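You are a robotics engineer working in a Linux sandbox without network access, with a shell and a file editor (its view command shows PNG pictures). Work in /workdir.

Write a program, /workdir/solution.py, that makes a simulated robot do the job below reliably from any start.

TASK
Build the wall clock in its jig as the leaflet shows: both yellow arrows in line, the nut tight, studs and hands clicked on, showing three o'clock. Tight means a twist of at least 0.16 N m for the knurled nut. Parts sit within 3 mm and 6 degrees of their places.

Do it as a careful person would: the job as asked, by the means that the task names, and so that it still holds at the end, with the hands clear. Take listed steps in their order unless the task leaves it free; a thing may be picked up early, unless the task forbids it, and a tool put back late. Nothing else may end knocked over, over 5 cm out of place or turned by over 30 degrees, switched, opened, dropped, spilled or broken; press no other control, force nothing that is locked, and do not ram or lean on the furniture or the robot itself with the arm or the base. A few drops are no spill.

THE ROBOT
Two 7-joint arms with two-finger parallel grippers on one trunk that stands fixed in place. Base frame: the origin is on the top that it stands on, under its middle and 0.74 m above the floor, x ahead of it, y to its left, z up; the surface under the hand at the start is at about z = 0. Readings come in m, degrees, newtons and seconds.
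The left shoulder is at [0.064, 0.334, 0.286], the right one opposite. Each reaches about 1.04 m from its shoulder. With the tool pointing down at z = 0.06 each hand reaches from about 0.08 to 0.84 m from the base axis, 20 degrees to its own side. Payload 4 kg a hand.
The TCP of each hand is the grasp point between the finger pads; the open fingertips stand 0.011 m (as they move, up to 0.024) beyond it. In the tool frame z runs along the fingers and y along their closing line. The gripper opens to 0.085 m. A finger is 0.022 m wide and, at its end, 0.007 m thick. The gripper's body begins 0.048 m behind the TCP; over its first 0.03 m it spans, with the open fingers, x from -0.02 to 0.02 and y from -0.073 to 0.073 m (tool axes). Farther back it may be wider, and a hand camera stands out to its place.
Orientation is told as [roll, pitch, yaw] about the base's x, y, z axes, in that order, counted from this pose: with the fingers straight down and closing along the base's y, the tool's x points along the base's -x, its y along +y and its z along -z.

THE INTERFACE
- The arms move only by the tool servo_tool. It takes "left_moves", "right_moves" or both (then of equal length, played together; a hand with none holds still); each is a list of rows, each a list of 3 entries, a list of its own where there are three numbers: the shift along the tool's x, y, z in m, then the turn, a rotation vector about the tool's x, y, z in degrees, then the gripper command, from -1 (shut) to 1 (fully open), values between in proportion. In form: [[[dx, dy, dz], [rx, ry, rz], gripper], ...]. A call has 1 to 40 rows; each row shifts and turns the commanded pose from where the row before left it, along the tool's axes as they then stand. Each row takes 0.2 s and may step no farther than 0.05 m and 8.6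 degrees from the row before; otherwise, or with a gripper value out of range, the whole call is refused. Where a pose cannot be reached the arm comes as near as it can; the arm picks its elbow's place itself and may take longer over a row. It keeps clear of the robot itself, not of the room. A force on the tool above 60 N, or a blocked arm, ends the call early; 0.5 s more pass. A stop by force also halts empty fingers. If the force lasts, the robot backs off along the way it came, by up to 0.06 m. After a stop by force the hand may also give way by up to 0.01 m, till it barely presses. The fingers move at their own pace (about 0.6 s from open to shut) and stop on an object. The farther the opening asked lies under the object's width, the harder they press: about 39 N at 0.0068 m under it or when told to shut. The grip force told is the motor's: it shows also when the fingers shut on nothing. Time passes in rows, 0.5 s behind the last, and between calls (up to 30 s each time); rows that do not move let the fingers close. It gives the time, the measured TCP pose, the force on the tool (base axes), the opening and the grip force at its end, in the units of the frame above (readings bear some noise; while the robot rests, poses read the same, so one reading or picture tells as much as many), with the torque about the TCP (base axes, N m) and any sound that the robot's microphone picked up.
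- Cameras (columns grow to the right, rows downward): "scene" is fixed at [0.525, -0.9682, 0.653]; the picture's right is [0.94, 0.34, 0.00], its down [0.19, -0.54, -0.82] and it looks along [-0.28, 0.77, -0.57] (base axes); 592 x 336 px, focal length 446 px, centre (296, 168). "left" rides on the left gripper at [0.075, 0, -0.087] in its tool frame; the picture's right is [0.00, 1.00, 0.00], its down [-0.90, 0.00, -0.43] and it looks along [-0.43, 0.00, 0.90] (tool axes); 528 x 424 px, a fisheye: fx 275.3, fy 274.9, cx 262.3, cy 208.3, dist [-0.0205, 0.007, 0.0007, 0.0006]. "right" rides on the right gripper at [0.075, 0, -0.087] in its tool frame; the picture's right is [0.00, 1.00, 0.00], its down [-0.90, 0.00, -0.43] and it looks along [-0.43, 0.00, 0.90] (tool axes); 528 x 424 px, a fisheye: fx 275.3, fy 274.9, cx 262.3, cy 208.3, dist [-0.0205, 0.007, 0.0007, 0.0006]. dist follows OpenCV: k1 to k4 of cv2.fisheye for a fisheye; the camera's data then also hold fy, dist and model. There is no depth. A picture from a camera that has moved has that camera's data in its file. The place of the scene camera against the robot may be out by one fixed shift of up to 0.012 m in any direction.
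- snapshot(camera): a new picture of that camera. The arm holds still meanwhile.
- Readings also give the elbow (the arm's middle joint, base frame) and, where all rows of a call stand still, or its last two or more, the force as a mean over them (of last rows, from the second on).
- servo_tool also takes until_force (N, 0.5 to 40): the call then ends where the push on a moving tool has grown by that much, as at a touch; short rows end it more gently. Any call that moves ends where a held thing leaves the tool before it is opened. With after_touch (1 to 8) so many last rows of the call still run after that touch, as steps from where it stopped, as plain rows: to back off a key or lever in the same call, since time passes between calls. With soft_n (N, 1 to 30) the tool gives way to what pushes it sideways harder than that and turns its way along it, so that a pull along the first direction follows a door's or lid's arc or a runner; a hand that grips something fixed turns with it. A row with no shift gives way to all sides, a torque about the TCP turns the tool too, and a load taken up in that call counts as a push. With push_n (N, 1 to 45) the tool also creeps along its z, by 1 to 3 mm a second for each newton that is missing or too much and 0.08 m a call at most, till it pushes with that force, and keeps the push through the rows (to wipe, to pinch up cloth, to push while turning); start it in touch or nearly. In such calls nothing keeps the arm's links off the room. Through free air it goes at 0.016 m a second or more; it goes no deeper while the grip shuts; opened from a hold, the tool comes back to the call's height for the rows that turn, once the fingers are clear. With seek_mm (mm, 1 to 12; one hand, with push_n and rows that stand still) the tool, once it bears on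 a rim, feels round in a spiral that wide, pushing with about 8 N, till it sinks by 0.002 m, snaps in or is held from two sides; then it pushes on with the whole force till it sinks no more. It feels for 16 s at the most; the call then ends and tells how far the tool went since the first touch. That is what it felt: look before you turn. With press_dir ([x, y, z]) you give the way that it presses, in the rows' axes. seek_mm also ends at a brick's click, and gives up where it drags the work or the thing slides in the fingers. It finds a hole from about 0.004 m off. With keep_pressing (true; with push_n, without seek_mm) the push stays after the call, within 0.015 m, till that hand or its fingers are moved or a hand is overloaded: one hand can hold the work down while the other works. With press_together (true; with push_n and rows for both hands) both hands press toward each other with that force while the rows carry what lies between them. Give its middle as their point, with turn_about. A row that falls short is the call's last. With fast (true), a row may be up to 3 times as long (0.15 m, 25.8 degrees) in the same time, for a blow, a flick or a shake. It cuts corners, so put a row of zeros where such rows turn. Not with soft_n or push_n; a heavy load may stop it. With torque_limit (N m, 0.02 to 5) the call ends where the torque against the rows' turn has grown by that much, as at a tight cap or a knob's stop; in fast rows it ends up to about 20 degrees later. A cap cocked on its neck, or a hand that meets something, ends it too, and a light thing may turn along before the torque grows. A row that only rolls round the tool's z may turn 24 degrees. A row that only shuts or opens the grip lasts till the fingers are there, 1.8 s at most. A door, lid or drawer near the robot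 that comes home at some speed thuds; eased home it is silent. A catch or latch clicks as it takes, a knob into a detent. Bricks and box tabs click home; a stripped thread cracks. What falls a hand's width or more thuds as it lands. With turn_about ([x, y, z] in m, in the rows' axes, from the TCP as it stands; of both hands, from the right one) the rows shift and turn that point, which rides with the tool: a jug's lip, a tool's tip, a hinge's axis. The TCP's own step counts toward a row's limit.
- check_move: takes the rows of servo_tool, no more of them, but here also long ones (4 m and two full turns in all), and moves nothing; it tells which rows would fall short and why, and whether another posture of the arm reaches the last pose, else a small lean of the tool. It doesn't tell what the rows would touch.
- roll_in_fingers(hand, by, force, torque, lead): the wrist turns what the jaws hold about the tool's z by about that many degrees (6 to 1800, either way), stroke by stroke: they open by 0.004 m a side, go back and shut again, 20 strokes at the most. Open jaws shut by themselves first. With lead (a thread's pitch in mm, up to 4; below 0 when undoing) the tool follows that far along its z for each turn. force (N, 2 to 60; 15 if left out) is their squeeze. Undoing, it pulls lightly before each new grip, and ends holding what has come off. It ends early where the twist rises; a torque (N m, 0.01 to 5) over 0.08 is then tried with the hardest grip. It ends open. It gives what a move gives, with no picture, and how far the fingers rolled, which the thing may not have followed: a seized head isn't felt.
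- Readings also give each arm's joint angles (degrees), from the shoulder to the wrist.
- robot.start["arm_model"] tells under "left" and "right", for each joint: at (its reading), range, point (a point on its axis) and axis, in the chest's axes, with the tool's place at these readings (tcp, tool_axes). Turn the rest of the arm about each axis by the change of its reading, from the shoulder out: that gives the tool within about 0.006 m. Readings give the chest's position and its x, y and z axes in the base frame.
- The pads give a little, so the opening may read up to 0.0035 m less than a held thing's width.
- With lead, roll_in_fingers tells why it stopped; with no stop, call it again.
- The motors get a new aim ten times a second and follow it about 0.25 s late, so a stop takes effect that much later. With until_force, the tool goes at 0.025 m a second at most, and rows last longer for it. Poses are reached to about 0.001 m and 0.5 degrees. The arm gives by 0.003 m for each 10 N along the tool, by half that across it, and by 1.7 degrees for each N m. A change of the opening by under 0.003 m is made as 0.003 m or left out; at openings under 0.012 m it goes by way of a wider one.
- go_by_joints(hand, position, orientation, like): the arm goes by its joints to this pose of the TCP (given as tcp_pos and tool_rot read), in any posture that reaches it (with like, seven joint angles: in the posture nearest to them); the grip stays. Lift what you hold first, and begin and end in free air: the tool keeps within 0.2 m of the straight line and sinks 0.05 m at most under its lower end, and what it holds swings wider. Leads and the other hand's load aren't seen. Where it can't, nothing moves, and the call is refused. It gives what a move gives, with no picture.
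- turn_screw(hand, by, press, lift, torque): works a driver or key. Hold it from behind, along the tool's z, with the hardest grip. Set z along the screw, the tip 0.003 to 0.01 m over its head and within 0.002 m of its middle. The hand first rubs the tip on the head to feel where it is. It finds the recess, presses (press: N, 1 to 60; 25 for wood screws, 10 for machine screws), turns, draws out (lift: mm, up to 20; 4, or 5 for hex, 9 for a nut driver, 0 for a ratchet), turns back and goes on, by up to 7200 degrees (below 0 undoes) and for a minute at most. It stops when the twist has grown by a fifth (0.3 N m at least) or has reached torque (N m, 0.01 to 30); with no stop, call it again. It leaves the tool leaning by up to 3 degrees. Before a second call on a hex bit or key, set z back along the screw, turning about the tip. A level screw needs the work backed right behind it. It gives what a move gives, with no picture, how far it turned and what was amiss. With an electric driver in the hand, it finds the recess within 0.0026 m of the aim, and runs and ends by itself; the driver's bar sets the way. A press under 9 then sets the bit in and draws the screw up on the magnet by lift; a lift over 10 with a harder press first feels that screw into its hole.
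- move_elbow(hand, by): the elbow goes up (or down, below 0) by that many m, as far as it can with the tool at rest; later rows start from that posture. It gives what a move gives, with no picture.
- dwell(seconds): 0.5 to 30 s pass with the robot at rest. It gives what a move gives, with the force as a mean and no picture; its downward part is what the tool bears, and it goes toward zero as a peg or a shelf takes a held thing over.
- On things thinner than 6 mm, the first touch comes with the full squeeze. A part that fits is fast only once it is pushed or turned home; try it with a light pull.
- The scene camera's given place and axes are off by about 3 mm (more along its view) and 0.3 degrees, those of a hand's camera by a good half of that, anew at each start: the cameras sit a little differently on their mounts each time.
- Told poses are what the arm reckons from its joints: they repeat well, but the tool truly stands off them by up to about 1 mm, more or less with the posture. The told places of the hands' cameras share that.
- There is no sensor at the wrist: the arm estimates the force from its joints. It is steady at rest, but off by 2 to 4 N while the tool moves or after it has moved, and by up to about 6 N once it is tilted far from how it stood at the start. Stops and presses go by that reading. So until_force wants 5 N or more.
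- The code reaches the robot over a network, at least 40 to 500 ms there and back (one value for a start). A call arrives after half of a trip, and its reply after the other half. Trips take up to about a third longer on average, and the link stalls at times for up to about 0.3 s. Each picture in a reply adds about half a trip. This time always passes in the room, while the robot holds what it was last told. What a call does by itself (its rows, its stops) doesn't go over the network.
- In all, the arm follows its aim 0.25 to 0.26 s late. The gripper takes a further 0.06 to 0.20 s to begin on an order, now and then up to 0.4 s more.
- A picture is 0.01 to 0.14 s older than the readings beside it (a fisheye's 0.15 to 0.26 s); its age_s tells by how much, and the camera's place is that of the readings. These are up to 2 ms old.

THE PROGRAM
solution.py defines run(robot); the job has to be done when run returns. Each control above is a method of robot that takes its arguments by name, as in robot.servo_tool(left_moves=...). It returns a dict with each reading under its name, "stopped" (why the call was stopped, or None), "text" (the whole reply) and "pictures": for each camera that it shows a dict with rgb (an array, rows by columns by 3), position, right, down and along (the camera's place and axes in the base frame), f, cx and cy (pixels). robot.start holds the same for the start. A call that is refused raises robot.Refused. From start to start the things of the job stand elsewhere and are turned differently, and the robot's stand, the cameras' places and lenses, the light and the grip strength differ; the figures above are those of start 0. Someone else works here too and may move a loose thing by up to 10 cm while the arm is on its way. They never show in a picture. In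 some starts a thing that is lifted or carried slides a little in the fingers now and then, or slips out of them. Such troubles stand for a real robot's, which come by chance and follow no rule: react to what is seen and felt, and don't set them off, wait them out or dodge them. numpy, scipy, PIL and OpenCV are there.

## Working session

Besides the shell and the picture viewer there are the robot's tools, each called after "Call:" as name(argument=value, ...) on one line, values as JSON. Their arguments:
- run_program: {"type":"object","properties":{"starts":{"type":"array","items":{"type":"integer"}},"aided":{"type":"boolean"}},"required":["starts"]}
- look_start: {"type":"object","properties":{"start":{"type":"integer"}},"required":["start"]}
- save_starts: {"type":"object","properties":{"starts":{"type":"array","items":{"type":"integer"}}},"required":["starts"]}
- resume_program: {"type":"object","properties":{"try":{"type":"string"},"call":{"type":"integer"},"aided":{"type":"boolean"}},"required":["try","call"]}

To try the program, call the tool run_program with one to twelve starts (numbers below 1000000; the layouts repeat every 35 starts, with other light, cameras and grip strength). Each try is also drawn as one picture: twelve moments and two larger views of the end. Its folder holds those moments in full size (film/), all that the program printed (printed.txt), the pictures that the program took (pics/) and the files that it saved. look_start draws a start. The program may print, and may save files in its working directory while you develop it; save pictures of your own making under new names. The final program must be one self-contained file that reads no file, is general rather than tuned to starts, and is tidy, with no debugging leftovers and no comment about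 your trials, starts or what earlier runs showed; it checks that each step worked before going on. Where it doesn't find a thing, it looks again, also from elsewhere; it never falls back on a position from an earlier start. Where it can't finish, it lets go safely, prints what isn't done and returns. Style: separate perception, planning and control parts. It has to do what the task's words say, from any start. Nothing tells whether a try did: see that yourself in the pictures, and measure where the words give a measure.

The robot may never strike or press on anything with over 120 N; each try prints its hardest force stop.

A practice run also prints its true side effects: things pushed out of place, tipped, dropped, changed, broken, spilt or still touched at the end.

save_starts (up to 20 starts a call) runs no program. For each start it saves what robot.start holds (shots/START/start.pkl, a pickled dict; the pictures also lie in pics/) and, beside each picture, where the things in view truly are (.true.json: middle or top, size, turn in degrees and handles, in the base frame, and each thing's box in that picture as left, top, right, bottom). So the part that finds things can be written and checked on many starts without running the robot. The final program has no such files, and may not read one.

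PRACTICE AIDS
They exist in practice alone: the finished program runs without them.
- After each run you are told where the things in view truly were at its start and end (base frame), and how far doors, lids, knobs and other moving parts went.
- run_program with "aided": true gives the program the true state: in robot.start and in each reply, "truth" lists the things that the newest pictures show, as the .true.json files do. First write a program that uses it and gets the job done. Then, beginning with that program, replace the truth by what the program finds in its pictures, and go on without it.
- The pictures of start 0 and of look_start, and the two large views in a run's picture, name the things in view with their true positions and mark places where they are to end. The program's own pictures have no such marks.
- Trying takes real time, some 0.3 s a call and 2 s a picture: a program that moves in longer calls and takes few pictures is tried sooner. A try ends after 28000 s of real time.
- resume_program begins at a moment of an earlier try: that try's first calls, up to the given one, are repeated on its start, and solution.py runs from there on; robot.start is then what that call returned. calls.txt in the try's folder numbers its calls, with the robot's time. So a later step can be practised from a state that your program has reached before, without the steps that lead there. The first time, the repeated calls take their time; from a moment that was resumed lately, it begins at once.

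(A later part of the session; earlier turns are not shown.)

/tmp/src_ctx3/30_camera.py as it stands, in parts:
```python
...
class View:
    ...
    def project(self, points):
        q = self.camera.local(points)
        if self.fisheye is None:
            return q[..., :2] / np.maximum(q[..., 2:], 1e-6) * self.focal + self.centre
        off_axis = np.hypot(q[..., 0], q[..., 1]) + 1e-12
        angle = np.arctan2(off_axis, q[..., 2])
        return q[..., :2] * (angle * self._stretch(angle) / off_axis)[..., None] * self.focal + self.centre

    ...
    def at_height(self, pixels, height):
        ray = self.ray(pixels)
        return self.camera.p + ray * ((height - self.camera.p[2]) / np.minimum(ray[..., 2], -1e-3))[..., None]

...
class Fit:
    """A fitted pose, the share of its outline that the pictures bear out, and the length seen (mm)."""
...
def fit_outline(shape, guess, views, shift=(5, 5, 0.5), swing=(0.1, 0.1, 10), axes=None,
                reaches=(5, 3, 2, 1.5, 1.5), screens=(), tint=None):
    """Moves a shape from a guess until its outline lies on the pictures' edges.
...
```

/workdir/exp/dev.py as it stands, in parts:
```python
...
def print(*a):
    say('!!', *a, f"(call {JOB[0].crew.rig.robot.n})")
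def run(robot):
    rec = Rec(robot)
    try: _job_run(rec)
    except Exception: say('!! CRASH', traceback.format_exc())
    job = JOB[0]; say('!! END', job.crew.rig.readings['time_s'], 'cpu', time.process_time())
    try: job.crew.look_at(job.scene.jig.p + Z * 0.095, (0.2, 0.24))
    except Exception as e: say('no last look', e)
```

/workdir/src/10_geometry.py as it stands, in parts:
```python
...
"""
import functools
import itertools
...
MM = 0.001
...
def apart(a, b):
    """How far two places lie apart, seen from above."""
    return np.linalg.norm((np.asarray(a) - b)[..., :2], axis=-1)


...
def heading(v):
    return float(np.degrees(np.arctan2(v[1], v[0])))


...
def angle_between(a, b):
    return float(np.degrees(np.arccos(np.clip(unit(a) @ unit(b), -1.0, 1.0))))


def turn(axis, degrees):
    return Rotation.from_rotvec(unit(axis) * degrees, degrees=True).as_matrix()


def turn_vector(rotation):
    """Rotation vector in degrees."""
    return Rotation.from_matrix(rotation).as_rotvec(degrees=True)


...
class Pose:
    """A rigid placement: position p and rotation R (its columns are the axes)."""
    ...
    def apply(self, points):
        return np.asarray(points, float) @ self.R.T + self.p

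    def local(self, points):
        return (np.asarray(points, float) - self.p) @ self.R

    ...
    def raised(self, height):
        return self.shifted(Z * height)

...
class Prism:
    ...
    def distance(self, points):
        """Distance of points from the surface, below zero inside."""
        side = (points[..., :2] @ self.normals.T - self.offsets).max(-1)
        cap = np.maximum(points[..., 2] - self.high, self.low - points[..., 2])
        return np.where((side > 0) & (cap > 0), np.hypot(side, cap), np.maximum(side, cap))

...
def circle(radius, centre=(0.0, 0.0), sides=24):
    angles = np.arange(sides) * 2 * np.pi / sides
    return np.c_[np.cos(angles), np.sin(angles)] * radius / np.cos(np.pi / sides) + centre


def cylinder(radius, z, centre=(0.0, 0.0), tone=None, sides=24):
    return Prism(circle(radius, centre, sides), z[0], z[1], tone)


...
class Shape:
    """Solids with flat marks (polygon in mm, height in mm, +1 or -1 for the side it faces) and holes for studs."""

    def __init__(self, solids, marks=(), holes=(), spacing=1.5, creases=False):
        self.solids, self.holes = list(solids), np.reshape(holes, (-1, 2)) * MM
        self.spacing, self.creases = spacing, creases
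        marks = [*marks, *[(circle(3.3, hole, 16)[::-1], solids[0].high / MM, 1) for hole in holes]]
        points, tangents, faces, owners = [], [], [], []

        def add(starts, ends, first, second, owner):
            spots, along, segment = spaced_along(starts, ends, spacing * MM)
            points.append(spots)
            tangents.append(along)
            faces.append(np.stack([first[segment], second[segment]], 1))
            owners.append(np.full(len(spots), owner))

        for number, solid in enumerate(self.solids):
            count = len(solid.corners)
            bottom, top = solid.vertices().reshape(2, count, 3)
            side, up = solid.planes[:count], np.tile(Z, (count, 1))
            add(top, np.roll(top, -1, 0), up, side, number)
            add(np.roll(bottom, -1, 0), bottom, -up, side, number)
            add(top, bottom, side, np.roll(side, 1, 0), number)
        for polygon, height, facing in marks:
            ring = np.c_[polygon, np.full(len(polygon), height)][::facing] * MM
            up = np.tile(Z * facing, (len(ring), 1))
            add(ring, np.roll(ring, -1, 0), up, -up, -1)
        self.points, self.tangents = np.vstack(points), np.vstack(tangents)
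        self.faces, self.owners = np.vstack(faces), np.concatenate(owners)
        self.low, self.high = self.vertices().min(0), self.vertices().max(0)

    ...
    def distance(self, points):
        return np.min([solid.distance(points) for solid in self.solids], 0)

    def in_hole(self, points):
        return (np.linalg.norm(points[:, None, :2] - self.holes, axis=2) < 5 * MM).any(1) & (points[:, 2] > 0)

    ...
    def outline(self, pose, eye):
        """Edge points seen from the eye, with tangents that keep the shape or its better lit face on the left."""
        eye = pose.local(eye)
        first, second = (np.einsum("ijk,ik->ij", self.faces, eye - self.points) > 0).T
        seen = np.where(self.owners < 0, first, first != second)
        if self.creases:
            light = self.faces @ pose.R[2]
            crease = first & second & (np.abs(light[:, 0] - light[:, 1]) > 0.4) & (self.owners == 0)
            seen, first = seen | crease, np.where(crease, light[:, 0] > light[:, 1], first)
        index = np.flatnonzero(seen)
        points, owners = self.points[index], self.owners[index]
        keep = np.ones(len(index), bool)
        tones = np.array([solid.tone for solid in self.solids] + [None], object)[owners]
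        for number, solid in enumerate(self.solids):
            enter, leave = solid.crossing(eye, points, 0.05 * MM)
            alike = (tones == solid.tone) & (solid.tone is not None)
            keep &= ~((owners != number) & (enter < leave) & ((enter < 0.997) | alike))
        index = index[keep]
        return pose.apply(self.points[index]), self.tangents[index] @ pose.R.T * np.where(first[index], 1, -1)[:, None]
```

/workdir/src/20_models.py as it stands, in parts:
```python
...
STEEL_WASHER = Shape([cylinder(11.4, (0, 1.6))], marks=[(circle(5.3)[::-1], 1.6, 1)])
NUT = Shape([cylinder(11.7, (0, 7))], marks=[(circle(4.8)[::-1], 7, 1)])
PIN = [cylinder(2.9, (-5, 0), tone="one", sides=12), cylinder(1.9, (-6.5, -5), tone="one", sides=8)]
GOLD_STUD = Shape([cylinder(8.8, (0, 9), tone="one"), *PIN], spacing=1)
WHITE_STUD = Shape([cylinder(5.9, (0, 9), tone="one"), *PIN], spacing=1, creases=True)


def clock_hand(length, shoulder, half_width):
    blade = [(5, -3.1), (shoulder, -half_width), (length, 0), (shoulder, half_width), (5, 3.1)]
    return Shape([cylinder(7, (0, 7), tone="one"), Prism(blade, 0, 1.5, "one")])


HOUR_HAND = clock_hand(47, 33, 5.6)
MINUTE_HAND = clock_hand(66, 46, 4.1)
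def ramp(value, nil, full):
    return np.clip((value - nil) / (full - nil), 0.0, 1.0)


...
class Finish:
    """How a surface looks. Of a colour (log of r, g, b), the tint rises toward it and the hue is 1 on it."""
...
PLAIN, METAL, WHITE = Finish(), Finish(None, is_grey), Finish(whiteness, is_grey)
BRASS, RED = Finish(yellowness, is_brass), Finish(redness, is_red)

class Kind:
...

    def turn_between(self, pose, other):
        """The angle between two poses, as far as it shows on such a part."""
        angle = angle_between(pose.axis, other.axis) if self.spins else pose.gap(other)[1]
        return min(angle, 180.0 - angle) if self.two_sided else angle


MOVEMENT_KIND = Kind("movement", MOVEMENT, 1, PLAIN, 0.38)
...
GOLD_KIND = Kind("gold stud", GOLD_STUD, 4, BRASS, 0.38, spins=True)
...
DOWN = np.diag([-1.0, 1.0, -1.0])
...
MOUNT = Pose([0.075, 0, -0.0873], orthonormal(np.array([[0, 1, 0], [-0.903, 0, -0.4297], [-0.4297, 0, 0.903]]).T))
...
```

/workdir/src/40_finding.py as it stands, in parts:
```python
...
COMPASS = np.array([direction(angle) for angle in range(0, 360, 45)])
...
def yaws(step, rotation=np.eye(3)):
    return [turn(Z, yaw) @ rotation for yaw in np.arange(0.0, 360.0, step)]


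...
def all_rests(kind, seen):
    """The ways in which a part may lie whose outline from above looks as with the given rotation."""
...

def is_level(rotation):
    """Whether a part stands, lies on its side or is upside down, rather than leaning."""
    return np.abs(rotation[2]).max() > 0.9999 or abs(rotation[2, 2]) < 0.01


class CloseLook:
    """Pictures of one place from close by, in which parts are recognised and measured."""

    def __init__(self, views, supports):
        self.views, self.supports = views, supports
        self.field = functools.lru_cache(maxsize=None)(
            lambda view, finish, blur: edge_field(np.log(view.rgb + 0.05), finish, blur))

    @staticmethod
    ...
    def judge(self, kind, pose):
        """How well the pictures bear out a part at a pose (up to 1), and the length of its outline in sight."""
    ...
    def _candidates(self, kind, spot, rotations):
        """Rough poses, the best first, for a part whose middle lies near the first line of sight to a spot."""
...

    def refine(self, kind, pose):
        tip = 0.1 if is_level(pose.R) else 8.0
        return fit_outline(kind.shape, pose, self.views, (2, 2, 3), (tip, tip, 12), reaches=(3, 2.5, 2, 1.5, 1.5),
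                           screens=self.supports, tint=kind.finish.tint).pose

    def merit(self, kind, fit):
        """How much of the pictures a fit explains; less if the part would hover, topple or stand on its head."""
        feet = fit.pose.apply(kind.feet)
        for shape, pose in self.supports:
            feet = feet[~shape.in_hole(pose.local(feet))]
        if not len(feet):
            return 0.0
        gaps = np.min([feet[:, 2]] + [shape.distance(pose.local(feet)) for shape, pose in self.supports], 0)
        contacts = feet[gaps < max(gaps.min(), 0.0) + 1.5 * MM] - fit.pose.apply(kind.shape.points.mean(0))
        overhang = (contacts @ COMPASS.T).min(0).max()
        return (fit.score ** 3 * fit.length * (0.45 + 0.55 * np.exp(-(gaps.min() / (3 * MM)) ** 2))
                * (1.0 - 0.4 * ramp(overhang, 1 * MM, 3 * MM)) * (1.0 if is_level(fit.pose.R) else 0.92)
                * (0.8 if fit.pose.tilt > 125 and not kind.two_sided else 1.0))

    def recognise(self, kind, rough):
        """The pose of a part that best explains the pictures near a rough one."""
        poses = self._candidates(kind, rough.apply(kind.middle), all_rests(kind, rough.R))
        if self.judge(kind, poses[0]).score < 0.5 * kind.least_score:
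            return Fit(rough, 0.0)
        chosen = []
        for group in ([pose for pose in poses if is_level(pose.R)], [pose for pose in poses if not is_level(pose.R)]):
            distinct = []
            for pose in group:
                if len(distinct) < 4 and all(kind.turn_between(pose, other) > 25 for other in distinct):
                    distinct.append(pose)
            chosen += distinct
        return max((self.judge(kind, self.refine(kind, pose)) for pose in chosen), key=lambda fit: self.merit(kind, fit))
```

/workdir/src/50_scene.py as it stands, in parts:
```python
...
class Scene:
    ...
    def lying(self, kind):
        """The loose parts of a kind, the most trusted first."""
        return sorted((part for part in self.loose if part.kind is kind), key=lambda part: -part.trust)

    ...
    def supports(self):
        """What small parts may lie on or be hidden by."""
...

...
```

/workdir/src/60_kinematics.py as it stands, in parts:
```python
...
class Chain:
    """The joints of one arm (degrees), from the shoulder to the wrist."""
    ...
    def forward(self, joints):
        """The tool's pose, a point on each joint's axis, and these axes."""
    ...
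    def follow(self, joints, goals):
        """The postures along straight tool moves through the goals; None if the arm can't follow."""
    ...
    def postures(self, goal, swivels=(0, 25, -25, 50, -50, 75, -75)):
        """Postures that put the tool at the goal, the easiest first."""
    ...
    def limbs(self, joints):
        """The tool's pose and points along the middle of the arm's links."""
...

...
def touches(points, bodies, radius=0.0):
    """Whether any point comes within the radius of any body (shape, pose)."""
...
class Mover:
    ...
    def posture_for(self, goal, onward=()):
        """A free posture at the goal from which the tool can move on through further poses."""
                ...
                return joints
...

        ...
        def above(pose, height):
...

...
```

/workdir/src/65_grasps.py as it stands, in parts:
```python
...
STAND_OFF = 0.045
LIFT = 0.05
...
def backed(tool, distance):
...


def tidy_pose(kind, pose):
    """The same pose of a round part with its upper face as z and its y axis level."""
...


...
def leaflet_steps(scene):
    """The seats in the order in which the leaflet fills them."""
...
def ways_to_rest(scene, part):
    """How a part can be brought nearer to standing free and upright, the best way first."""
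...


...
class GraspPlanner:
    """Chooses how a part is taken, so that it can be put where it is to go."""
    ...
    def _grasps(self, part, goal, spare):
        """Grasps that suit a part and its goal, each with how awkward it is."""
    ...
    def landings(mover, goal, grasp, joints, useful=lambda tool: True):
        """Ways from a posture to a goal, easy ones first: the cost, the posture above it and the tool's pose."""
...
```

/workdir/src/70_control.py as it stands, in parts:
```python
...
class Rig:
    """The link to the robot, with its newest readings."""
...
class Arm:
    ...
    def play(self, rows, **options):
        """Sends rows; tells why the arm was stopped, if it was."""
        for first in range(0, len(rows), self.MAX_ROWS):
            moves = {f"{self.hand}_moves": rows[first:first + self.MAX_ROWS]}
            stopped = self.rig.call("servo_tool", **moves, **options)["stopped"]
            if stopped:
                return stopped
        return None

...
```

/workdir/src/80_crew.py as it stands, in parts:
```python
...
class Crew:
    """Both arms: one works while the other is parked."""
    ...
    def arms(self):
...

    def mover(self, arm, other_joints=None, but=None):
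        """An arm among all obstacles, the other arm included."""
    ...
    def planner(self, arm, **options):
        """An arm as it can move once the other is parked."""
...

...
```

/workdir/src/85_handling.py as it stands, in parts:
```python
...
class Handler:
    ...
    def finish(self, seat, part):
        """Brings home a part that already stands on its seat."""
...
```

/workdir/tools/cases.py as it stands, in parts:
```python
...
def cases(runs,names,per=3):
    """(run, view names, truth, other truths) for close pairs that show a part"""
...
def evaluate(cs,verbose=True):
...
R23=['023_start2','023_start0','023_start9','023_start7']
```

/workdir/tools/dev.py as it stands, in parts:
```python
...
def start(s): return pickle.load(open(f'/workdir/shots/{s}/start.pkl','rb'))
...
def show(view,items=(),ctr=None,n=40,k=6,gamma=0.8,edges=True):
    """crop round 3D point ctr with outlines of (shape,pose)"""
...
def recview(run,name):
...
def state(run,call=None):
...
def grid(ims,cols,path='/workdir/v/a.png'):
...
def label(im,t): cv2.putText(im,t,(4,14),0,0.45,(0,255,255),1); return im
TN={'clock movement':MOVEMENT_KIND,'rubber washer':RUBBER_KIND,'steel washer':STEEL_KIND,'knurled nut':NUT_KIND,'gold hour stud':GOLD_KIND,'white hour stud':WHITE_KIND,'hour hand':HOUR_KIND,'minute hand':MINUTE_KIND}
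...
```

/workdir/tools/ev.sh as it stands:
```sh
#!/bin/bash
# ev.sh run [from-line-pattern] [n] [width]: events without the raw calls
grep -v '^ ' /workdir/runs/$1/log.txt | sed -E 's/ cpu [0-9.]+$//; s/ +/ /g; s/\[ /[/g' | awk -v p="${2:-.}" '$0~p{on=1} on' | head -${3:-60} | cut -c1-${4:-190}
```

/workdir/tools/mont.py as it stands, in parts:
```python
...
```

```bash
cd /workdir; cat > tools/ed.py <<'E'
def sub(f,a,b):
    f='/workdir/'+f if '/' in f else __import__('glob').glob(f'/workdir/src/{f}*')[0]
    s=open(f).read(); assert s.count(a)==1,(f,a[:80],s.count(a)); open(f,'w').write(s.replace(a,b))
def between(f,a,b,new):
    """replaces from the start of a up to (not including) b"""
    f='/workdir/'+f if '/' in f else __import__('glob').glob(f'/workdir/src/{f}*')[0]
    s=open(f).read(); assert s.count(a)==1,(f,a[:80],s.count(a)); i=s.index(a); j=len(s) if b is None else s.index(b,i+1); open(f,'w').write(s[:i]+new+s[j:])
E
python3 - <<'E'
exec(open('/workdir/tools/ed.py').read())
sub('20','''BRASS, RED = Finish(yellowness, is_brass), Finish(redness, is_red)''','''BRASS, RED = Finish(None, is_brass), Finish(redness, is_red)''')
sub('20','''NUT = Shape([cylinder(11.7, (0, 7))], marks=[(circle(4.8)[::-1], 7, 1)])''','''NUT = Shape([cylinder(11.7, (0, 7))], marks=[(circle(4.8)[::-1], 7, 1)], creases=True)''')
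sub('20','''*PIN], spacing=1)
''','''*PIN], spacing=1, creases=True)
''')
sub('20','''    def turn_between(self, pose, other):''','''    def is_steady(self, rotation):
        """Whether a part can lie like this without leaning on anything."""
        on_rim_and_pin = self.shape is GOLD_STUD and abs(angle_between(rotation[:, 2], Z) - 45) < 1
        return np.abs(rotation[2]).max() > 0.9999 or abs(rotation[2, 2]) < 0.01 or on_rim_and_pin

    def turn_between(self, pose, other):''')
between('40','def is_level(rotation)','class CloseLook','')
between('40','    def refine(self, kind, pose):',None,'''    def refine(self, kind, pose):
        tip = 0.1 if kind.is_steady(pose.R) else 8.0
        return fit_outline(kind.shape, pose, self.views, (2, 2, 3), (tip, tip, 12), reaches=(3, 2.5, 2, 1.5, 1.5),
                           screens=self.supports, tint=kind.finish.tint).pose

    def merit(self, kind, fit):
        """How much of the pictures a fit explains; less if the part would hover, topple or stand on its head."""
        feet = fit.pose.apply(kind.feet)
        for shape, pose in self.supports:
            feet = feet[~shape.in_hole(pose.local(feet))]
        if not len(feet):
            return 0.0
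        gaps = np.min([feet[:, 2]] + [shape.distance(pose.local(feet)) for shape, pose in self.supports], 0)
        contacts = feet[gaps < max(gaps.min(), 0.0) + 1.5 * MM]
        overhang = ((contacts - fit.pose.apply(kind.shape.points.mean(0))) @ COMPASS.T).min(0).max()
        propped = np.ptp(contacts[:, 2]) > 2.5 * MM
        return (fit.score ** 3 * fit.length * (0.45 + 0.55 * np.exp(-(gaps.min() / (2.5 * MM)) ** 2))
                * (1.0 - 0.4 * ramp(overhang, 1 * MM, 3 * MM)) * (1.0 if kind.is_steady(fit.pose.R) else 0.88 if propped else 0.55)
                * (0.8 if fit.pose.tilt > 125 and not kind.two_sided else 1.0))

    def recognise(self, kind, rough):
        """The pose of a part that best explains the pictures near a rough one."""
        poses = self._candidates(kind, rough.apply(kind.middle), all_rests(kind, rough.R))
        if self.judge(kind, poses[0]).score < 0.5 * kind.least_score:
            return Fit(rough, 0.0)
        groups = collections.defaultdict(list)
        for pose in poses:
            steady = kind.is_steady(pose.R)
            group = groups[round(pose.tilt / 45) if steady else None]
            if len(group) < (2 if steady else 4) and all(kind.turn_between(pose, other) > 25 for other in group):
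                group.append(pose)
        return max((self.judge(kind, self.refine(kind, pose)) for group in groups.values() for pose in group),
                   key=lambda fit: self.merit(kind, fit))
''')
sub('10','import functools','import collections\nimport functools')
E
cat > /tmp/a.py <<'E'
exec(open('/workdir/tools/cases.py').read())
evaluate(cases(R23,sys.argv[1].split(','),4))
E
export OMP_NUM_THREADS=1; (python3 /tmp/a.py "gold stud,knurled nut,rubber washer,steel washer" > /tmp/o1.txt 2>&1 & python3 /tmp/a.py "white stud" > /tmp/o2.txt 2>&1; wait); cat /tmp/o1.txt /tmp/o2.txt
```

```text
   023_start2 v0811 gold stud true 45 [-0.007, 0.02] got 180 [-2.   0.4  0.8] 0.67
   023_start2 v0827 gold stud true 45 [-0.007, 0.02] got 180 [-2.2  0.2  0.8] 0.60
   023_start2 v0846 gold stud true 43 [-0.006, 0.02] got 180 [ 1.5 -0.7  0.8] 0.72
   023_start9 v0089 gold stud true 0 [0.0, 0.016] got 10 [ 1.  0. -0.] 0.66
cases 37 bad 4 median err [0.42 0.34 0.25] scores [0.44 0.58 0.68]
   023_start2 v0548 white stud true 90 [0.0, 0.012] got 90 [-5.   0.2 -0. ] 0.37
   023_start9 v0121 white stud true 90 [0.0, 0.012] got 90 [-2.  -0.4 -0. ] 0.45
   023_start9 v0149 white stud true 90 [0.0, 0.012] got 90 [-1.9 -2.2  3.7] 0.27
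cases 31 bad 3 median err [0.43 0.42 0.05] scores [0.27 0.41 0.59]
```

```bash
cd /workdir; cat > /tmp/a.py <<'E'
exec(open('/workdir/tools/cases.py').read())
ims=[]
for r,ns,t in cases(R23,['gold stud','white stud'],4):
    if (r[9:],ns[0]) not in (('2','v0811'),('2','v0846'),('9','v0089'),('2','v0548'),('9','v0149')) : continue
    kind=TN[t['name']]; sc=state(r,0); vs=[recview(r,n) for n in ns]; c=np.array(t['centre'])
    if (kind is GOLD_KIND)!=(ns[0] in('v0811','v0846','v0089')): continue
    look=CloseLook(vs,sc.supports()); m=vs[0].at_height(vs[0].project(c),0.012)+[0.001,-0.001,0]
    rough=Pose(m-kind.middle); log=[]; mer=look.merit
    look.merit=lambda k,f:(log.append((round(mer(k,f),1),round(f.pose.tilt),round(f.score,2),round(f.length),round(float(f.pose.apply(k.feet)[:,2].min()*1000),1))),mer(k,f))[1]
    f=look.recognise(kind,rough); print(ns[0],t['tilt'],sorted(log)[::-1][:6])
    for v in vs: ims+=[label(show(v,[],c,n=22,k=3.4),v.name),show(v,[(kind.shape,f.pose)],c,n=22,k=3.4)]
grid(ims,8)
E
OMP_NUM_THREADS=1 python3 /tmp/a.py
```

```text
v0548 90 [(np.float64(4.7), 90, 0.37, 98, 0.7), (np.float64(4.0), 180, 0.5, 88, 5.9), (np.float64(4.0), 90, 0.36, 100, 1.2), (np.float64(4.0), 19, 0.46, 82, 1.0), (np.float64(3.6), 0, 0.46, 84, 5.5), (np.float64(2.3), 140, 0.49, 71, 2.6)]
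v0811 45 [(np.float64(20.5), 180, 0.67, 88, 0.7), (np.float64(12.1), 0, 0.67, 88, -5.6), (np.float64(10.2), 45, 0.56, 74, -1.6), (np.float64(9.6), 8, 0.65, 88, -5.9), (np.float64(9.4), 170, 0.64, 87, -0.8), (np.float64(9.4), 9, 0.64, 88, -5.8)]
v0846 43 [(np.float64(18.4), 180, 0.72, 87, 2.2), (np.float64(15.6), 0, 0.72, 88, -4.5), (np.float64(11.4), 7, 0.68, 88, -4.7), (np.float64(11.3), 169, 0.67, 86, 0.5), (np.float64(11.3), 167, 0.71, 87, 1.5), (np.float64(10.4), 161, 0.68, 88, 1.0)]
v0089 0 [(np.float64(18.5), 10, 0.66, 88, -1.6), (np.float64(17.7), 0, 0.59, 89, -0.6), (np.float64(8.6), 45, 0.53, 74, 1.8), (np.float64(6.9), 45, 0.52, 74, 2.4), (np.float64(6.4), 180, 0.59, 88, 5.8), (np.float64(6.1), 164, 0.67, 87, 3.5)]
v0149 90 [(np.float64(1.0), 90, 0.27, 94, 3.7), (np.float64(0.9), 68, 0.3, 107, 3.2), (np.float64(0.7), 152, 0.23, 88, -1.1), (np.float64(0.7), 21, 0.26, 95, -3.7), (np.float64(0.5), 35, 0.25, 76, 1.7), (np.float64(0.4), 0, 0.2, 79, -2.3)]
```

View /workdir/v/a.png

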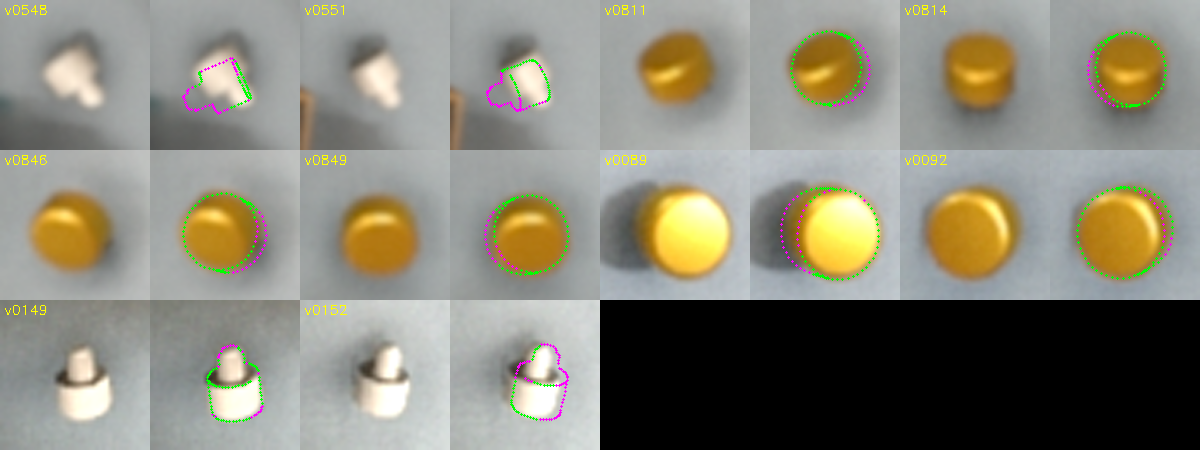

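```bash
cd /workdir; python3 - <<'E'
exec(open('/workdir/tools/ed.py').read())
sub('10','spacing=1.5, creases=False):','spacing=1.5, creases=None):')
sub('10','''        if self.creases:
''','''        if self.creases is not None:
''')
sub('10','> 0.4) & (self.owners == 0)','>= self.creases) & (self.owners == 0)')
sub('10','''for the side it faces) and holes for studs."""''','''for the side it faces) and holes for studs.

    With creases, an edge between two faces in sight shows if they differ by that much in the light from above.
    """''')
sub('10','''            crease = first & second & (''','''            crease = first & second & (self.faces[:, 0, 2] != 0) & (''')
between('20','PIN = [','def clock_hand','''

def stud(radius, creases, tone=None):
    return Shape([cylinder(radius, (0, 9), tone=tone), cylinder(2.9, (-5, 0), tone="one", sides=12),
                  cylinder(1.9, (-6.5, -5), tone="one", sides=8)], spacing=1, creases=creases)


''')
sub('20','HOUR_HAND = clock_hand(47','GOLD_STUD = stud(8.8, 0.0)\nWHITE_STUD = stud(5.9, 0.4, "one")\nHOUR_HAND = clock_hand(47')
sub('20','1)], creases=True)','1)], creases=0.0)')
E
cat > /tmp/b.py <<'E'
exec(open('/workdir/tools/cases.py').read())
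for r in R23:
    sc=state(r,0); print(r,'jig',np.round(sc.jig.p*1000,1),round(sc.jig.yaw,2))
    for h,m in zip('lr',sc.saved['mounts']): print('  mount',h,np.round((m[0]-MOUNT.p)*1000,2),np.round(turn_vector(m[1]@MOUNT.R.T),2))
    E={'left':[],'right':[]}
    for _,ns,t in cases([r],['gold stud','knurled nut','rubber washer','steel washer'],2):
        if t['tilt']: continue
        k=TN[t['name']]; c=np.array(t['centre'])
        for n in ns:
            v=recview(r,n); f=fit_outline(k.shape,Pose(c-k.middle),[v],(3,3,.05),(.05,.05,1),tint=k.finish.tint)
            if f.score>.5: E[v.hand].append(np.round((v.tool.R.T@(f.pose.apply(k.middle)-c))[:2]*1000,1).tolist())
    for h in E: print('  ',h,E[h][:10])
E
export OMP_NUM_THREADS=1; (python3 /tmp/b.py > /tmp/o1.txt 2>&1 & python3 -c "
exec(open('/workdir/tools/cases.py').read())
evaluate(cases(R23,['gold stud','knurled nut'],4))" > /tmp/o2.txt 2>&1; wait); cat /tmp/o1.txt /tmp/o2.txt; sed -n '/#14[5-9] /p;/#15[0-2] /p' runs/023_start9/log.txt | sed -E "s/ +/ /g; s/servo_tool //" | cut -c1-170
```

```text
023_start2 jig [288.4 -93.8  -0.1] 44.9
  mount l [ 1.32 -0.84 -1.39] [ 0.15 -0.06  0.02]
  mount r [ 1.22  0.15 -4.74] [ 0.02 -0.09 -0.06]
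   left [[0.2, 0.1], [-0.1, 1.1], [0.2, 0.0], [-0.2, 0.5], [0.1, 0.4]]
   right [[-1.1, 0.5], [-0.9, 0.7], [-0.2, -0.3], [0.2, -0.3], [-1.0, -1.2], [-0.6, -0.8], [-0.2, -0.3], [-0.7, -0.5]]
023_start0 jig [ 324.2 -128.8   -0.1] 44.99
  mount l [-1.56  0.75 -1.68] [-0.15 -0.09 -0.03]
  mount r [-1.19 -0.2  -0.31] [ 0.02 -0.14 -0.  ]
   left [[-0.2, -0.1], [0.3, -0.2], [-0.7, -0.1], [-0.6, -0.8]]
   right [[-0.3, -0.7], [-0.1, -0.5], [0.1, -0.4], [-0.4, -0.1], [-0.6, -0.3], [-1.0, 0.2], [-0.4, 0.4], [-0.9, 0.1]]
023_start9 jig [237.8 179.8  -0.1] 0.2
  mount l [-1.67 -0.05  2.18] [ 0.12 -0.11 -0.13]
  mount r [ 1.14  0.2  -3.92] [ 0.16 -0.16 -0.18]
   left [[-0.0, -0.4], [-0.6, -0.7], [-0.3, -0.3], [0.1, -0.2], [-0.1, -0.0], [0.2, -0.2], [0.4, -0.2], [-0.2, -0.2], [0.3, -0.7], [0.1, -0.2]]
   right []
023_start7 jig [ 323.7 -128.4   -0.1] 45.03
  mount l [ 0.33 -0.39 -3.46] [-0.11 -0.14  0.01]
  mount r [0.56 1.66 0.22] [0.15 0.   0.03]
   left []
   right [[0.1, 0.9], [0.0, 0.9], [0.8, 0.2], [0.5, 0.1], [0.1, 0.8], [-0.2, 0.6], [0.1, 0.3], [0.1, 0.3], [0.2, 0.9], [-0.0, 1.1]]
   023_start2 v0470 gold stud true 180 [0.0, 0.016] got 45 [ 1.  -2.4 -0.9] 0.67
   023_start2 v0811 gold stud true 45 [-0.007, 0.02] got 0 [-2.   0.4 -4.9] 0.67
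   023_start2 v0846 gold stud true 43 [-0.006, 0.02] got 0 [ 1.5 -0.7 -3.8] 0.72
   023_start9 v0089 gold stud true 0 [0.0, 0.016] got 10 [ 1.  0. -0.] 0.66
cases 26 bad 4 median err [0.5  0.39 0.25] scores [0.39 0.53 0.66]
 #145 snapshot {'camera': 'right'} t=None 
 #146 {} t=285.1 r n=2 p=[ -1.5 231.2 102.2] r=[-15.2, -11.8, 95.5] F=[-0.5, 1.5, -3.3] w=0.0184 q=[ 93 43 -21 90 43 49 137] 
 #147 {} t=286.8 r n=4 p=[-43. 227.4 126.1] r=[-0.2, -15.3, 95.5] F=[-1.7, -0.2, -1.6] w=0.0184 q=[ 83 40 -30 94 34 40 147] 
 #148 dwell {'seconds': 0.5} t=288.0 
 #149 snapshot {'camera': 'right'} t=None 
 #150 {} t=289.8 r n=4 p=[ 75.2 239.2 126.4] r=[0.3, -14.9, 95.4] F=[-2.2, 1.8, -2.1] w=0.0184 q=[ 66 42 -35 92 33 41 162] 
 #151 dwell {'seconds': 0.5} t=291.0 
 #152 snapshot {'camera': 'right'} t=None 
```

```bash
cd /workdir; cat > /tmp/a.py <<'E'
exec(open('/workdir/tools/cases.py').read())
ims=[]
for r,ns,t in cases(R23,['gold stud'],4):
    if (r[9:],ns[0]) not in (('2','v0811'),('2','v0846'),('2','v0470'),('2','v0418')) : continue
    kind=TN[t['name']]; sc=state(r,0); vs=[recview(r,n) for n in ns]; c=np.array(t['centre']); look=CloseLook(vs,sc.supports())
    fs=[]
    for R in yaws(20,turn(Y,180 if t['tilt']>170 else 45)):
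        p=Pose(c-R@kind.middle,R); fs.append(look.judge(kind,look.refine(kind,p)))
    f=max(fs,key=lambda f:f.score); print(ns[0],t['tilt'],t['yaw'],round(heading(f.pose.axis)),round(f.score,2),round(f.length),round(look.merit(kind,f),1),np.round((f.pose.apply(kind.middle)-c)*1000,1))
    for v in vs: ims+=[label(show(v,[],c,n=20,k=3.7),v.name),show(v,[(kind.shape,f.pose)],c,n=20,k=3.7)]
grid(ims,8)
E
OMP_NUM_THREADS=1 python3 /tmp/a.py; tools/ev.sh 023_start9 '> inventory' 22 150
```

```text
v0418 44 -81.0 -124 0.6 95 20.9 [-0.7  0.  -0.2]
v0470 180 66.0 -121 0.64 122 22.6 [ 0.5 -0.2  1. ]
v0811 45 -158.0 -179 0.49 92 8.4 [ 0.5  0.2 -1.6]
v0846 43 180.0 -35 0.51 89 11.7 [-0.3  0.6  0.6]
> inventory movement:1 minute hand:1 hour hand:1 knurled nut:1 rubber washer:1 steel washer:1 gold stud:4 white stud:8 disc:1 fixtures 4
== movement t=249 call 124
!! Setback: no hand gets at the movement. (call 124)
== movement t=249 call 124
> stock ['v0127', 'v0130'] at [-152. 54.7 7.4]: movement@[-152.7 45.1 -1.2] tilt 0 yaw 91.5 tr 0.56
> search movement missing 0 spared 0
> move white stud@[-222.6 56.6 8.5] tilt 86 yaw 95.8 tr 0.49 -> rest None right cost 2.5 slant 114 spare 6.0 w 11.8
> confirm v0134 False white stud@[-222.6 56.6 8.5] tilt 86 yaw 95.8 tr 0.49
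!! Setback: the white stud isn't where it was. (call 134)
== movement t=270 call 135
> stock ['v0138', 'v0141'] at [-222.7 57.8 8.6]: movement@[-152.7 45.1 -1.2] tilt 0 yaw 91.5 tr 0.56; white stud@[-221.7 56.4 5.8] tilt 82 yaw 94.2 tr
> search white stud missing 0 spared 0
> move white stud@[-221.7 56.4 5.8] tilt 82 yaw 94.2 tr 0.50 -> rest None right cost 3.1 slant 94 spare 3.5 w 11.8
> confirm v0145 False white stud@[-221.7 56.4 5.8] tilt 82 yaw 94.2 tr 0.50
!! Setback: the white stud isn't where it was. (call 145)
== movement t=285 call 146
> stock ['v0149', 'v0152'] at [-221.8 57.7 6. ]: movement@[-152.7 45.1 -1.2] tilt 0 yaw 91.5 tr 0.56
> search white stud missing 1 spared 0
> stock ['v0158', 'v0161'] at [-223.2 60.4 12. ]: white stud@[-222.2 56.4 5.7] tilt 78 yaw 98.9 tr 0.48
> move white stud@[-222.2 56.4 5.7] tilt 78 yaw 98.9 tr 0.48 -> rest None right cost 3.8 slant 106 spare 6.0 w 11.8
> confirm v0165 False white stud@[-222.2 56.4 5.7] tilt 78 yaw 98.9 tr 0.48
!! Setback: the white stud isn't where it was. (call 165)
```

View /workdir/v/a.png

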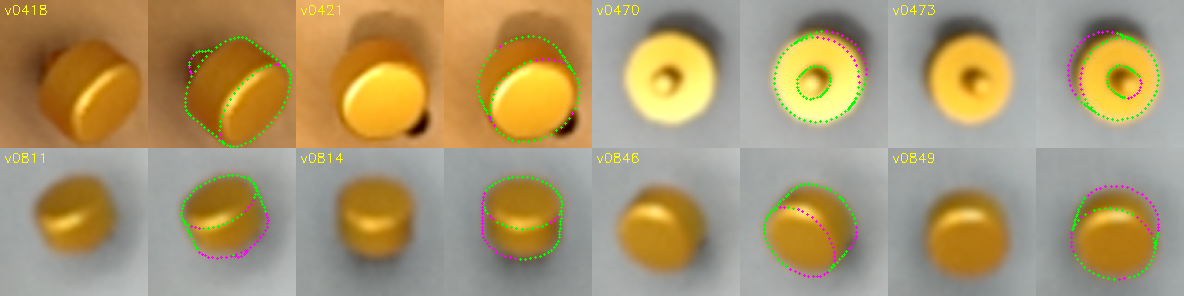

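```bash
cd /workdir; python3 - <<'E'
exec(open('/workdir/tools/ed.py').read())
between('40','        contacts = feet[gaps <','    def recognise','''        touching = gaps < max(gaps.min(), 0.0) + 1.5 * MM
        overhang = ((feet[touching] - fit.pose.apply(kind.shape.points.mean(0))) @ COMPASS.T).min(0).max()
        propped = np.ptp((feet[:, 2] - gaps)[touching]) > 2.5 * MM
        rests = max(np.exp(-(gaps.min() / (3 * MM)) ** 2), 0.45 if gaps.min() > 0 else 0.1)
        steady = 1.0 if kind.is_steady(fit.pose.R) else 0.88 if propped else 0.55
        upside_down = fit.pose.tilt > 125 and not kind.two_sided and kind is not GOLD_KIND
        return (fit.score ** 3 * fit.length * rests * steady * (1.0 - 0.4 * ramp(overhang, 1 * MM, 3 * MM))
                * (0.8 if upside_down else 1.0))

''')
sub('20','cylinder(radius, (0, 9), tone=tone)','cylinder(radius, (0, height), tone=tone)')
sub('20','def stud(radius, creases','def stud(radius, height, creases')
sub('20','stud(8.8, 0.0)','stud(8.7, 8.5, 0.0)')
sub('20','stud(5.9, 0.4,','stud(5.9, 9.0, 0.4,')
E
cat >> tools/dev.py <<'E'
def crew_of(run,call):
    """a Crew standing as it did at the checkpoint before a call (for planning only)"""
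    G=globals()
    if 'Crew' not in G:
        for f in sorted(glob.glob('/workdir/src/[7-9]*.py')): exec(compile(open(f).read(),f,'exec'),G)
    sc=state(run,call); st=dict(start(int(run.split('start')[1])%35))
    class R: start=st
    cr=Crew(Rig(R),sc)
    for a,q,m in zip((cr.left,cr.right),sc.saved['joints'],sc.saved['mounts']):
        T=a.chain.forward(q)[0]; a.mount=Pose(*m)
        cr.rig.readings.update({a.hand+'_joint angles':q,a.hand+'_tcp_pos':T.p,a.hand+'_tool_rot':Rotation.from_matrix(T.R@DOWN).as_euler('xyz',degrees=True)})
        if a.hand in sc.saved['parked']: cr.parked.add(a)
        if a.hand==sc.saved['active']: cr.active=a
    return cr
def who(points,bodies,radius=0):
    names={id(v):k for k,v in globals().items() if isinstance(v,Shape)}
    return [names.get(id(b[0]),n) for n,b in enumerate(bodies) if touches(points,[b],radius)]
def why(cr,part,goal,spare=0.006,n=8):
    pl=GraspPlanner(cr); part.pose=tidy_pose(part.kind,part.pose); gs=sorted(pl._grasps(part,goal,spare),key=lambda g:g[0]); print(len(gs),'grasps')
    for arm in cr.arms():
        m=cr.planner(arm,but=part); res=collections.Counter()
        for c,g in gs:
            T=part.pose@g.tool; hit=set().union(*[who(p.apply(g.probes),m.bodies+[m.column]) for p in (T,backed(T,.02),backed(T,.045),T.raised(LIFT))])
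            if hit: res['hand '+str(hit)]+=1; continue
            qs=list(arm.chain.postures(backed(T,STAND_OFF)))
            if not qs: res['no posture']+=1; continue
            q=m.posture_for(backed(T,STAND_OFF),[T,T.raised(LIFT)])
            if q is None: res['links '+str(who(arm.chain.limbs(qs[0])[1],m.bodies,m.LINK_RADIUS+.008))]+=1; continue
            res['ok' if any(pl.landings(m,goal,g,q)) else 'no landing']+=1
        print(arm.hand,res.most_common(n),'bodies',len(m.bodies))
E
cat > /tmp/b.py <<'E'
exec(open('/workdir/tools/cases.py').read())
r='023_start9'; cr=crew_of(r,124); sc=cr.scene; p=sc.lying(MOVEMENT_KIND)[0]; why(cr,p,leaflet_steps(sc)[0]); why(cr,p,leaflet_steps(sc)[0],0.002)
ims=[]
for n,call in (('v0134',124),('v0145',135),('v0165',146)):
    v=recview(r,n); s=state(r,call+12); c=np.array([0.017,0.237,0.006]); p=min(state(r,146).loose,key=lambda p:apart(p.middle,c))
    ims.append(show(v,[p.body],c,n=60,k=2.5))
ims.append(show(recview(r,'v0134'),k=0.7))
grid(ims,4)
E
export OMP_NUM_THREADS=1; (python3 /tmp/b.py > /tmp/o1.txt 2>&1 & python3 -c "
exec(open('/workdir/tools/cases.py').read())
evaluate(cases(R23,['gold stud','knurled nut'],4))" > /tmp/o2.txt 2>&1; wait); cat /tmp/o1.txt /tmp/o2.txt
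```

```text
12 grasps
right [('hand {5}', 12)] bodies 33
left [('hand {33, 5}', 12)] bodies 33
12 grasps
right [('hand {5}', 12)] bodies 33
left [('hand {33, 5}', 12)] bodies 33
   023_start2 v0470 gold stud true 180 [0.0, 0.016] got 45 [ 1.  -2.4 -1.1] 0.69
cases 26 bad 1 median err [0.41 0.33 0.5 ] scores [0.4  0.53 0.67]
```

View /workdir/v/a.png

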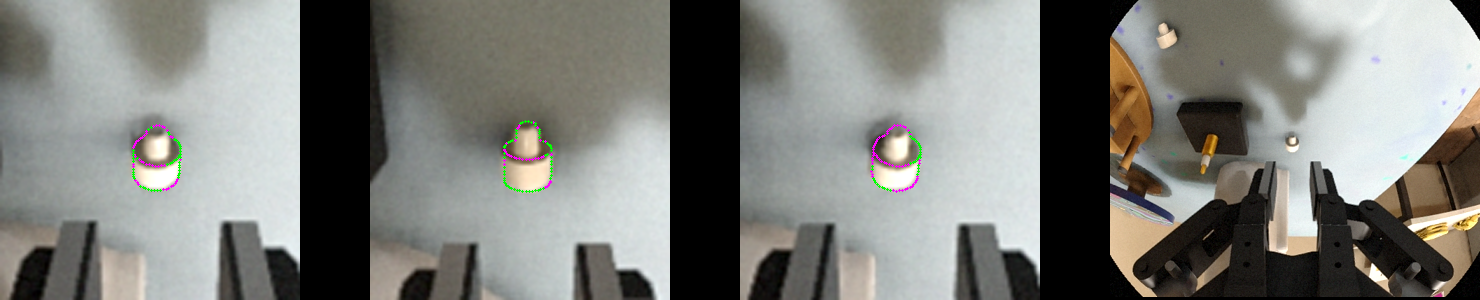

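```bash
cd /workdir; cat > /tmp/b.py <<'E'
exec(open('/workdir/tools/cases.py').read())
r='023_start9'; cr=crew_of(r,124); sc=cr.scene; p=sc.lying(MOVEMENT_KIND)[0]; print(p.pose.p,p.pose.yaw)
for g in ways_to_rest(sc,p): print(g.tilt,len(g.spots)); why(cr,p,g)
print([ (n,b[1].p.round(3)) for n,b in enumerate(cr.planner(cr.right).bodies)][3:8])
E
OMP_NUM_THREADS=1 python3 /tmp/b.py; tools/ev.sh 023_start9 'call 165' 100 150 | grep -A3 -B3 -m2 "no free way\|put down as" | head -20
```

```text
[ 0.0859535   0.22490267 -0.00118678] 91.84756926611492
0 0
92 grasps
right [('hand {5}', 64), ("hand {'JIG'}", 10), ('no landing', 4), ("hand {'TABLE', 5}", 4), ("hand {3, 'JIG'}", 2), ("hand {5, 'JIG'}", 2), ("hand {'TABLE', 'JIG'}", 2), ("hand {'WHITE_STUD', 3, 'JIG'}", 1)] bodies 33
left [('hand {33, 5}', 62), ("hand {'JIG'}", 8), ('hand {33}', 3), ("hand {33, 'JIG'}", 2), ('hand {5}', 2), ("hand {3, 'JIG'}", 2), ("hand {5, 'JIG'}", 2), ("hand {'TABLE', 5}", 2)] bodies 33
None 0
92 grasps
right [('hand {5}', 64), ("hand {'JIG'}", 10), ('no landing', 4), ("hand {'TABLE', 5}", 4), ("hand {3, 'JIG'}", 2), ("hand {5, 'JIG'}", 2), ("hand {'TABLE', 'JIG'}", 2), ("hand {'WHITE_STUD', 3, 'JIG'}", 1)] bodies 33
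left [('hand {33, 5}', 62), ("hand {'JIG'}", 8), ('hand {33}', 3), ("hand {33, 'JIG'}", 2), ('hand {5}', 2), ("hand {3, 'JIG'}", 2), ("hand {5, 'JIG'}", 2), ("hand {'TABLE', 5}", 2)] bodies 33
[(3, array([0., 0., 0.])), (4, array([0.02, 0.  , 0.11])), (5, array([0.06, 0.33, 0.  ])), (6, array([ 0.06, -0.33,  0.  ])), (7, array([ 0.238,  0.18 , -0.   ]))]
> search white stud missing 1 spared 0
> stock ['v0189', 'v0192'] at [-223.3 60.7 12. ]: white stud@[-222. 56.6 5.8] tilt 81 yaw 95.3 tr 0.50
> move white stud@[-222. 56.6 5.8] tilt 81 yaw 95.3 tr 0.50 -> rest None right cost 4.4 slant 93 spare 3.5 w 11.8
!! Setback: there is no free way for the right arm. (call 193)
== movement t=355 call 193
> move white stud@[-222. 56.6 5.8] tilt 81 yaw 95.3 tr 0.50 -> rest None right cost 5.6 slant 93 spare 3.5 w 11.8
!! Setback: there is no free way for the right arm. (call 194)
== movement t=361 call 194
> move white stud@[-222. 56.6 5.8] tilt 81 yaw 95.3 tr 0.50 -> rest None right cost 5.9 slant 93 spare 3.5 w 11.8
> confirm v0198 False white stud@[-222. 56.6 5.8] tilt 81 yaw 95.3 tr 0.50
```

```bash
cd /workdir; python3 - <<'E'
s=open('tools/dev.py').read()
s=s.replace("""    for a,q,m in zip((cr.left,cr.right),sc.saved['joints'],sc.saved['mounts']):
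""","""    import re; qs=dict(zip('lr',sc.saved['joints']))
    for l in open(f'/workdir/runs/{run}/log.txt'):
        m=re.match(r'  #(\\d+) ',l)
        if m and sc.saved['call']<int(m[1])<=call:
            for h,w,q in re.findall(r' ([lr]) n=\\d+ .*?w=([\\d.]+) q=\\[(.*?)\\]',l): qs[h]=np.array(q.split(),float); cr.rig.readings[{'l':'left','r':'right'}[h]+'_width']=float(w)
    for a,q,m in zip((cr.left,cr.right),qs.values(),sc.saved['mounts']):
""")
s+='''def escape(cr,arm,q=None):
    m=cr.mover(arm); q=arm.joints if q is None else q; T,l=arm.chain.limbs(q)
    print(arm.hand,np.round(q),'at',np.round(T.p*1000),'lean %.0f'%angle_between(T.axis,-Z),'links',who(l,m.bodies,m.LINK_RADIUS),who(l,m.bodies,m.LINK_RADIUS+.008),'hand',who(T.apply(m.probes),m.bodies+[m.column]),who(T.apply(m.probes),m.bodies+[m.column],0.008))
    for h in (0.02,0.05,0.1,0.2,0.3):
        t=arm.chain.follow(q,[T.raised(h)])
        if t is None: print('   up',h,'no follow'); break
        T2,l2=arm.chain.limbs(t[-1]); print('   up',h,who(l2,m.bodies,m.LINK_RADIUS),who(T2.apply(m.probes),m.bodies+[m.column],0.008))
'''
open('tools/dev.py','w').write(s)
E
cat > /tmp/b.py <<'E'
exec(open('/workdir/tools/cases.py').read())
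print({tuple(np.round(Chain(start(s),h).shoulder*1000)) for s in range(0,35,3) for h in ('left','right')})
r='023_start9'
for call in (193,213):
    cr=crew_of(r,call); escape(cr,cr.right)
E
OMP_NUM_THREADS=1 python3 /tmp/b.py; grep -n "put down as" runs/023_start9/log.txt | head -2; n=$(grep -n 'put down as' runs/023_start9/log.txt | head -1| cut -d: -f1); sed -n "$((n-9)),$((n+6))p" runs/023_start9/log.txt | sed -E "s/ +/ /g; s/F=\[[^]]*\]//" | cut -c1-150
```

```text
{(np.float64(60.0), np.float64(-330.0), np.float64(286.0)), (np.float64(60.0), np.float64(330.0), np.float64(286.0))}
right [ 92.  43. -26.  76.  35.  61. 103.] at [-47. 260. 167.] lean 15 links [] [] hand [] []
   up 0.02 [] []
   up 0.05 [] []
   up 0.1 [] [30]
   up 0.2 [] [30]
   up 0.3 no follow
right [ 93.  43. -25.  76.  35.  61. 104.] at [-43. 260. 166.] lean 15 links [] [] hand [] []
   up 0.02 [] []
   up 0.05 [] []
   up 0.1 [] [30]
   up 0.2 [] [30]
   up 0.3 no follow
283:!! Setback: the white stud can't be put down as it is held. (call 222)
285:!! Setback: the white stud can't be put down as it is held. (call 223)
 #215 servo_tool {} t=396.4 r n=1 p=[-46. 258.8 168.1] r=[0.0, -15.0, 51.4]  w=0.0275 q=[ 93 42 -25 77 35 60 104] 
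 #216 go_by_joints {} t=400.7 r n=0 p=[-10.3 235.4 66.5] r=[0.0, -27.8, 2.1]  w=0.0275 q=[ 90 65 -48 70 66 86 38] 
 #217 dwell {'seconds': 0.5} t=401.8 
 #218 snapshot {'camera': 'right'} t=None 
> confirm v0218 True white stud@[-220.5 56.8 5.9] tilt 90 yaw 92.1 tr 0.46 cpu 0.1
 #219 servo_tool {} t=403.0 r n=1 p=[ 6. 237.4 38.9] r=[-0.3, -28.3, 2.3]  w=0.0275 q=[ 89 67 -46 71 67 84 37] 
 #220 servo_tool {'until_force': 8.0} t=404.6 r n=5 p=[ 10.9 236.3 27. ] r=[0.0, -27.9, 2.2]  w=0.0275 q=[ 88 67 -46 72 68 82 36] 
 #221 servo_tool {} t=405.7 r n=1 p=[ 11. 237.2 27.2] r=[0.1, -27.9, 2.2]  w=0.016 q=[ 88 67 -45 72 68 82 36] 
 #222 servo_tool {} t=406.8 r n=2 p=[ 10.6 236.5 76.4] r=[0.0, -27.8, 2.2]  w=0.016 q=[ 88 63 -48 71 66 86 39] 
!! Setback: the white stud can't be put down as it is held. (call 222)
 #223 servo_tool {} t=419.5 r n=2 p=[ 11. 236.3 106.7] r=[0.1, -27.8, 2.2]  w=0.016 q=[ 87 61 -48 70 64 88 41] 
!! Setback: the white stud can't be put down as it is held. (call 223)
 #224 servo_tool {} t=431.5 r n=2 p=[ 10.9 236.1 137.5] r=[0.1, -27.8, 2.2]  w=0.016 q=[ 88 58 -49 69 63 91 43] 
!! Setback: the white stud can't be put down as it is held. (call 224)
 #225 servo_tool {} t=443.0 r n=2 p=[ 10.6 236.3 166.7] r=[0.0, -27.8, 2.2]  w=0.016 q=[ 88 56 -49 67 61 93 46] 
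 #226 go_by_joints {} t=447.7 r n=0 p=[ 169.7 -144.2 250.1] r=[-0.1, -27.7, -110.0]  w=0.016 q=[ 61 13 -3 110 3 84 5] 
```

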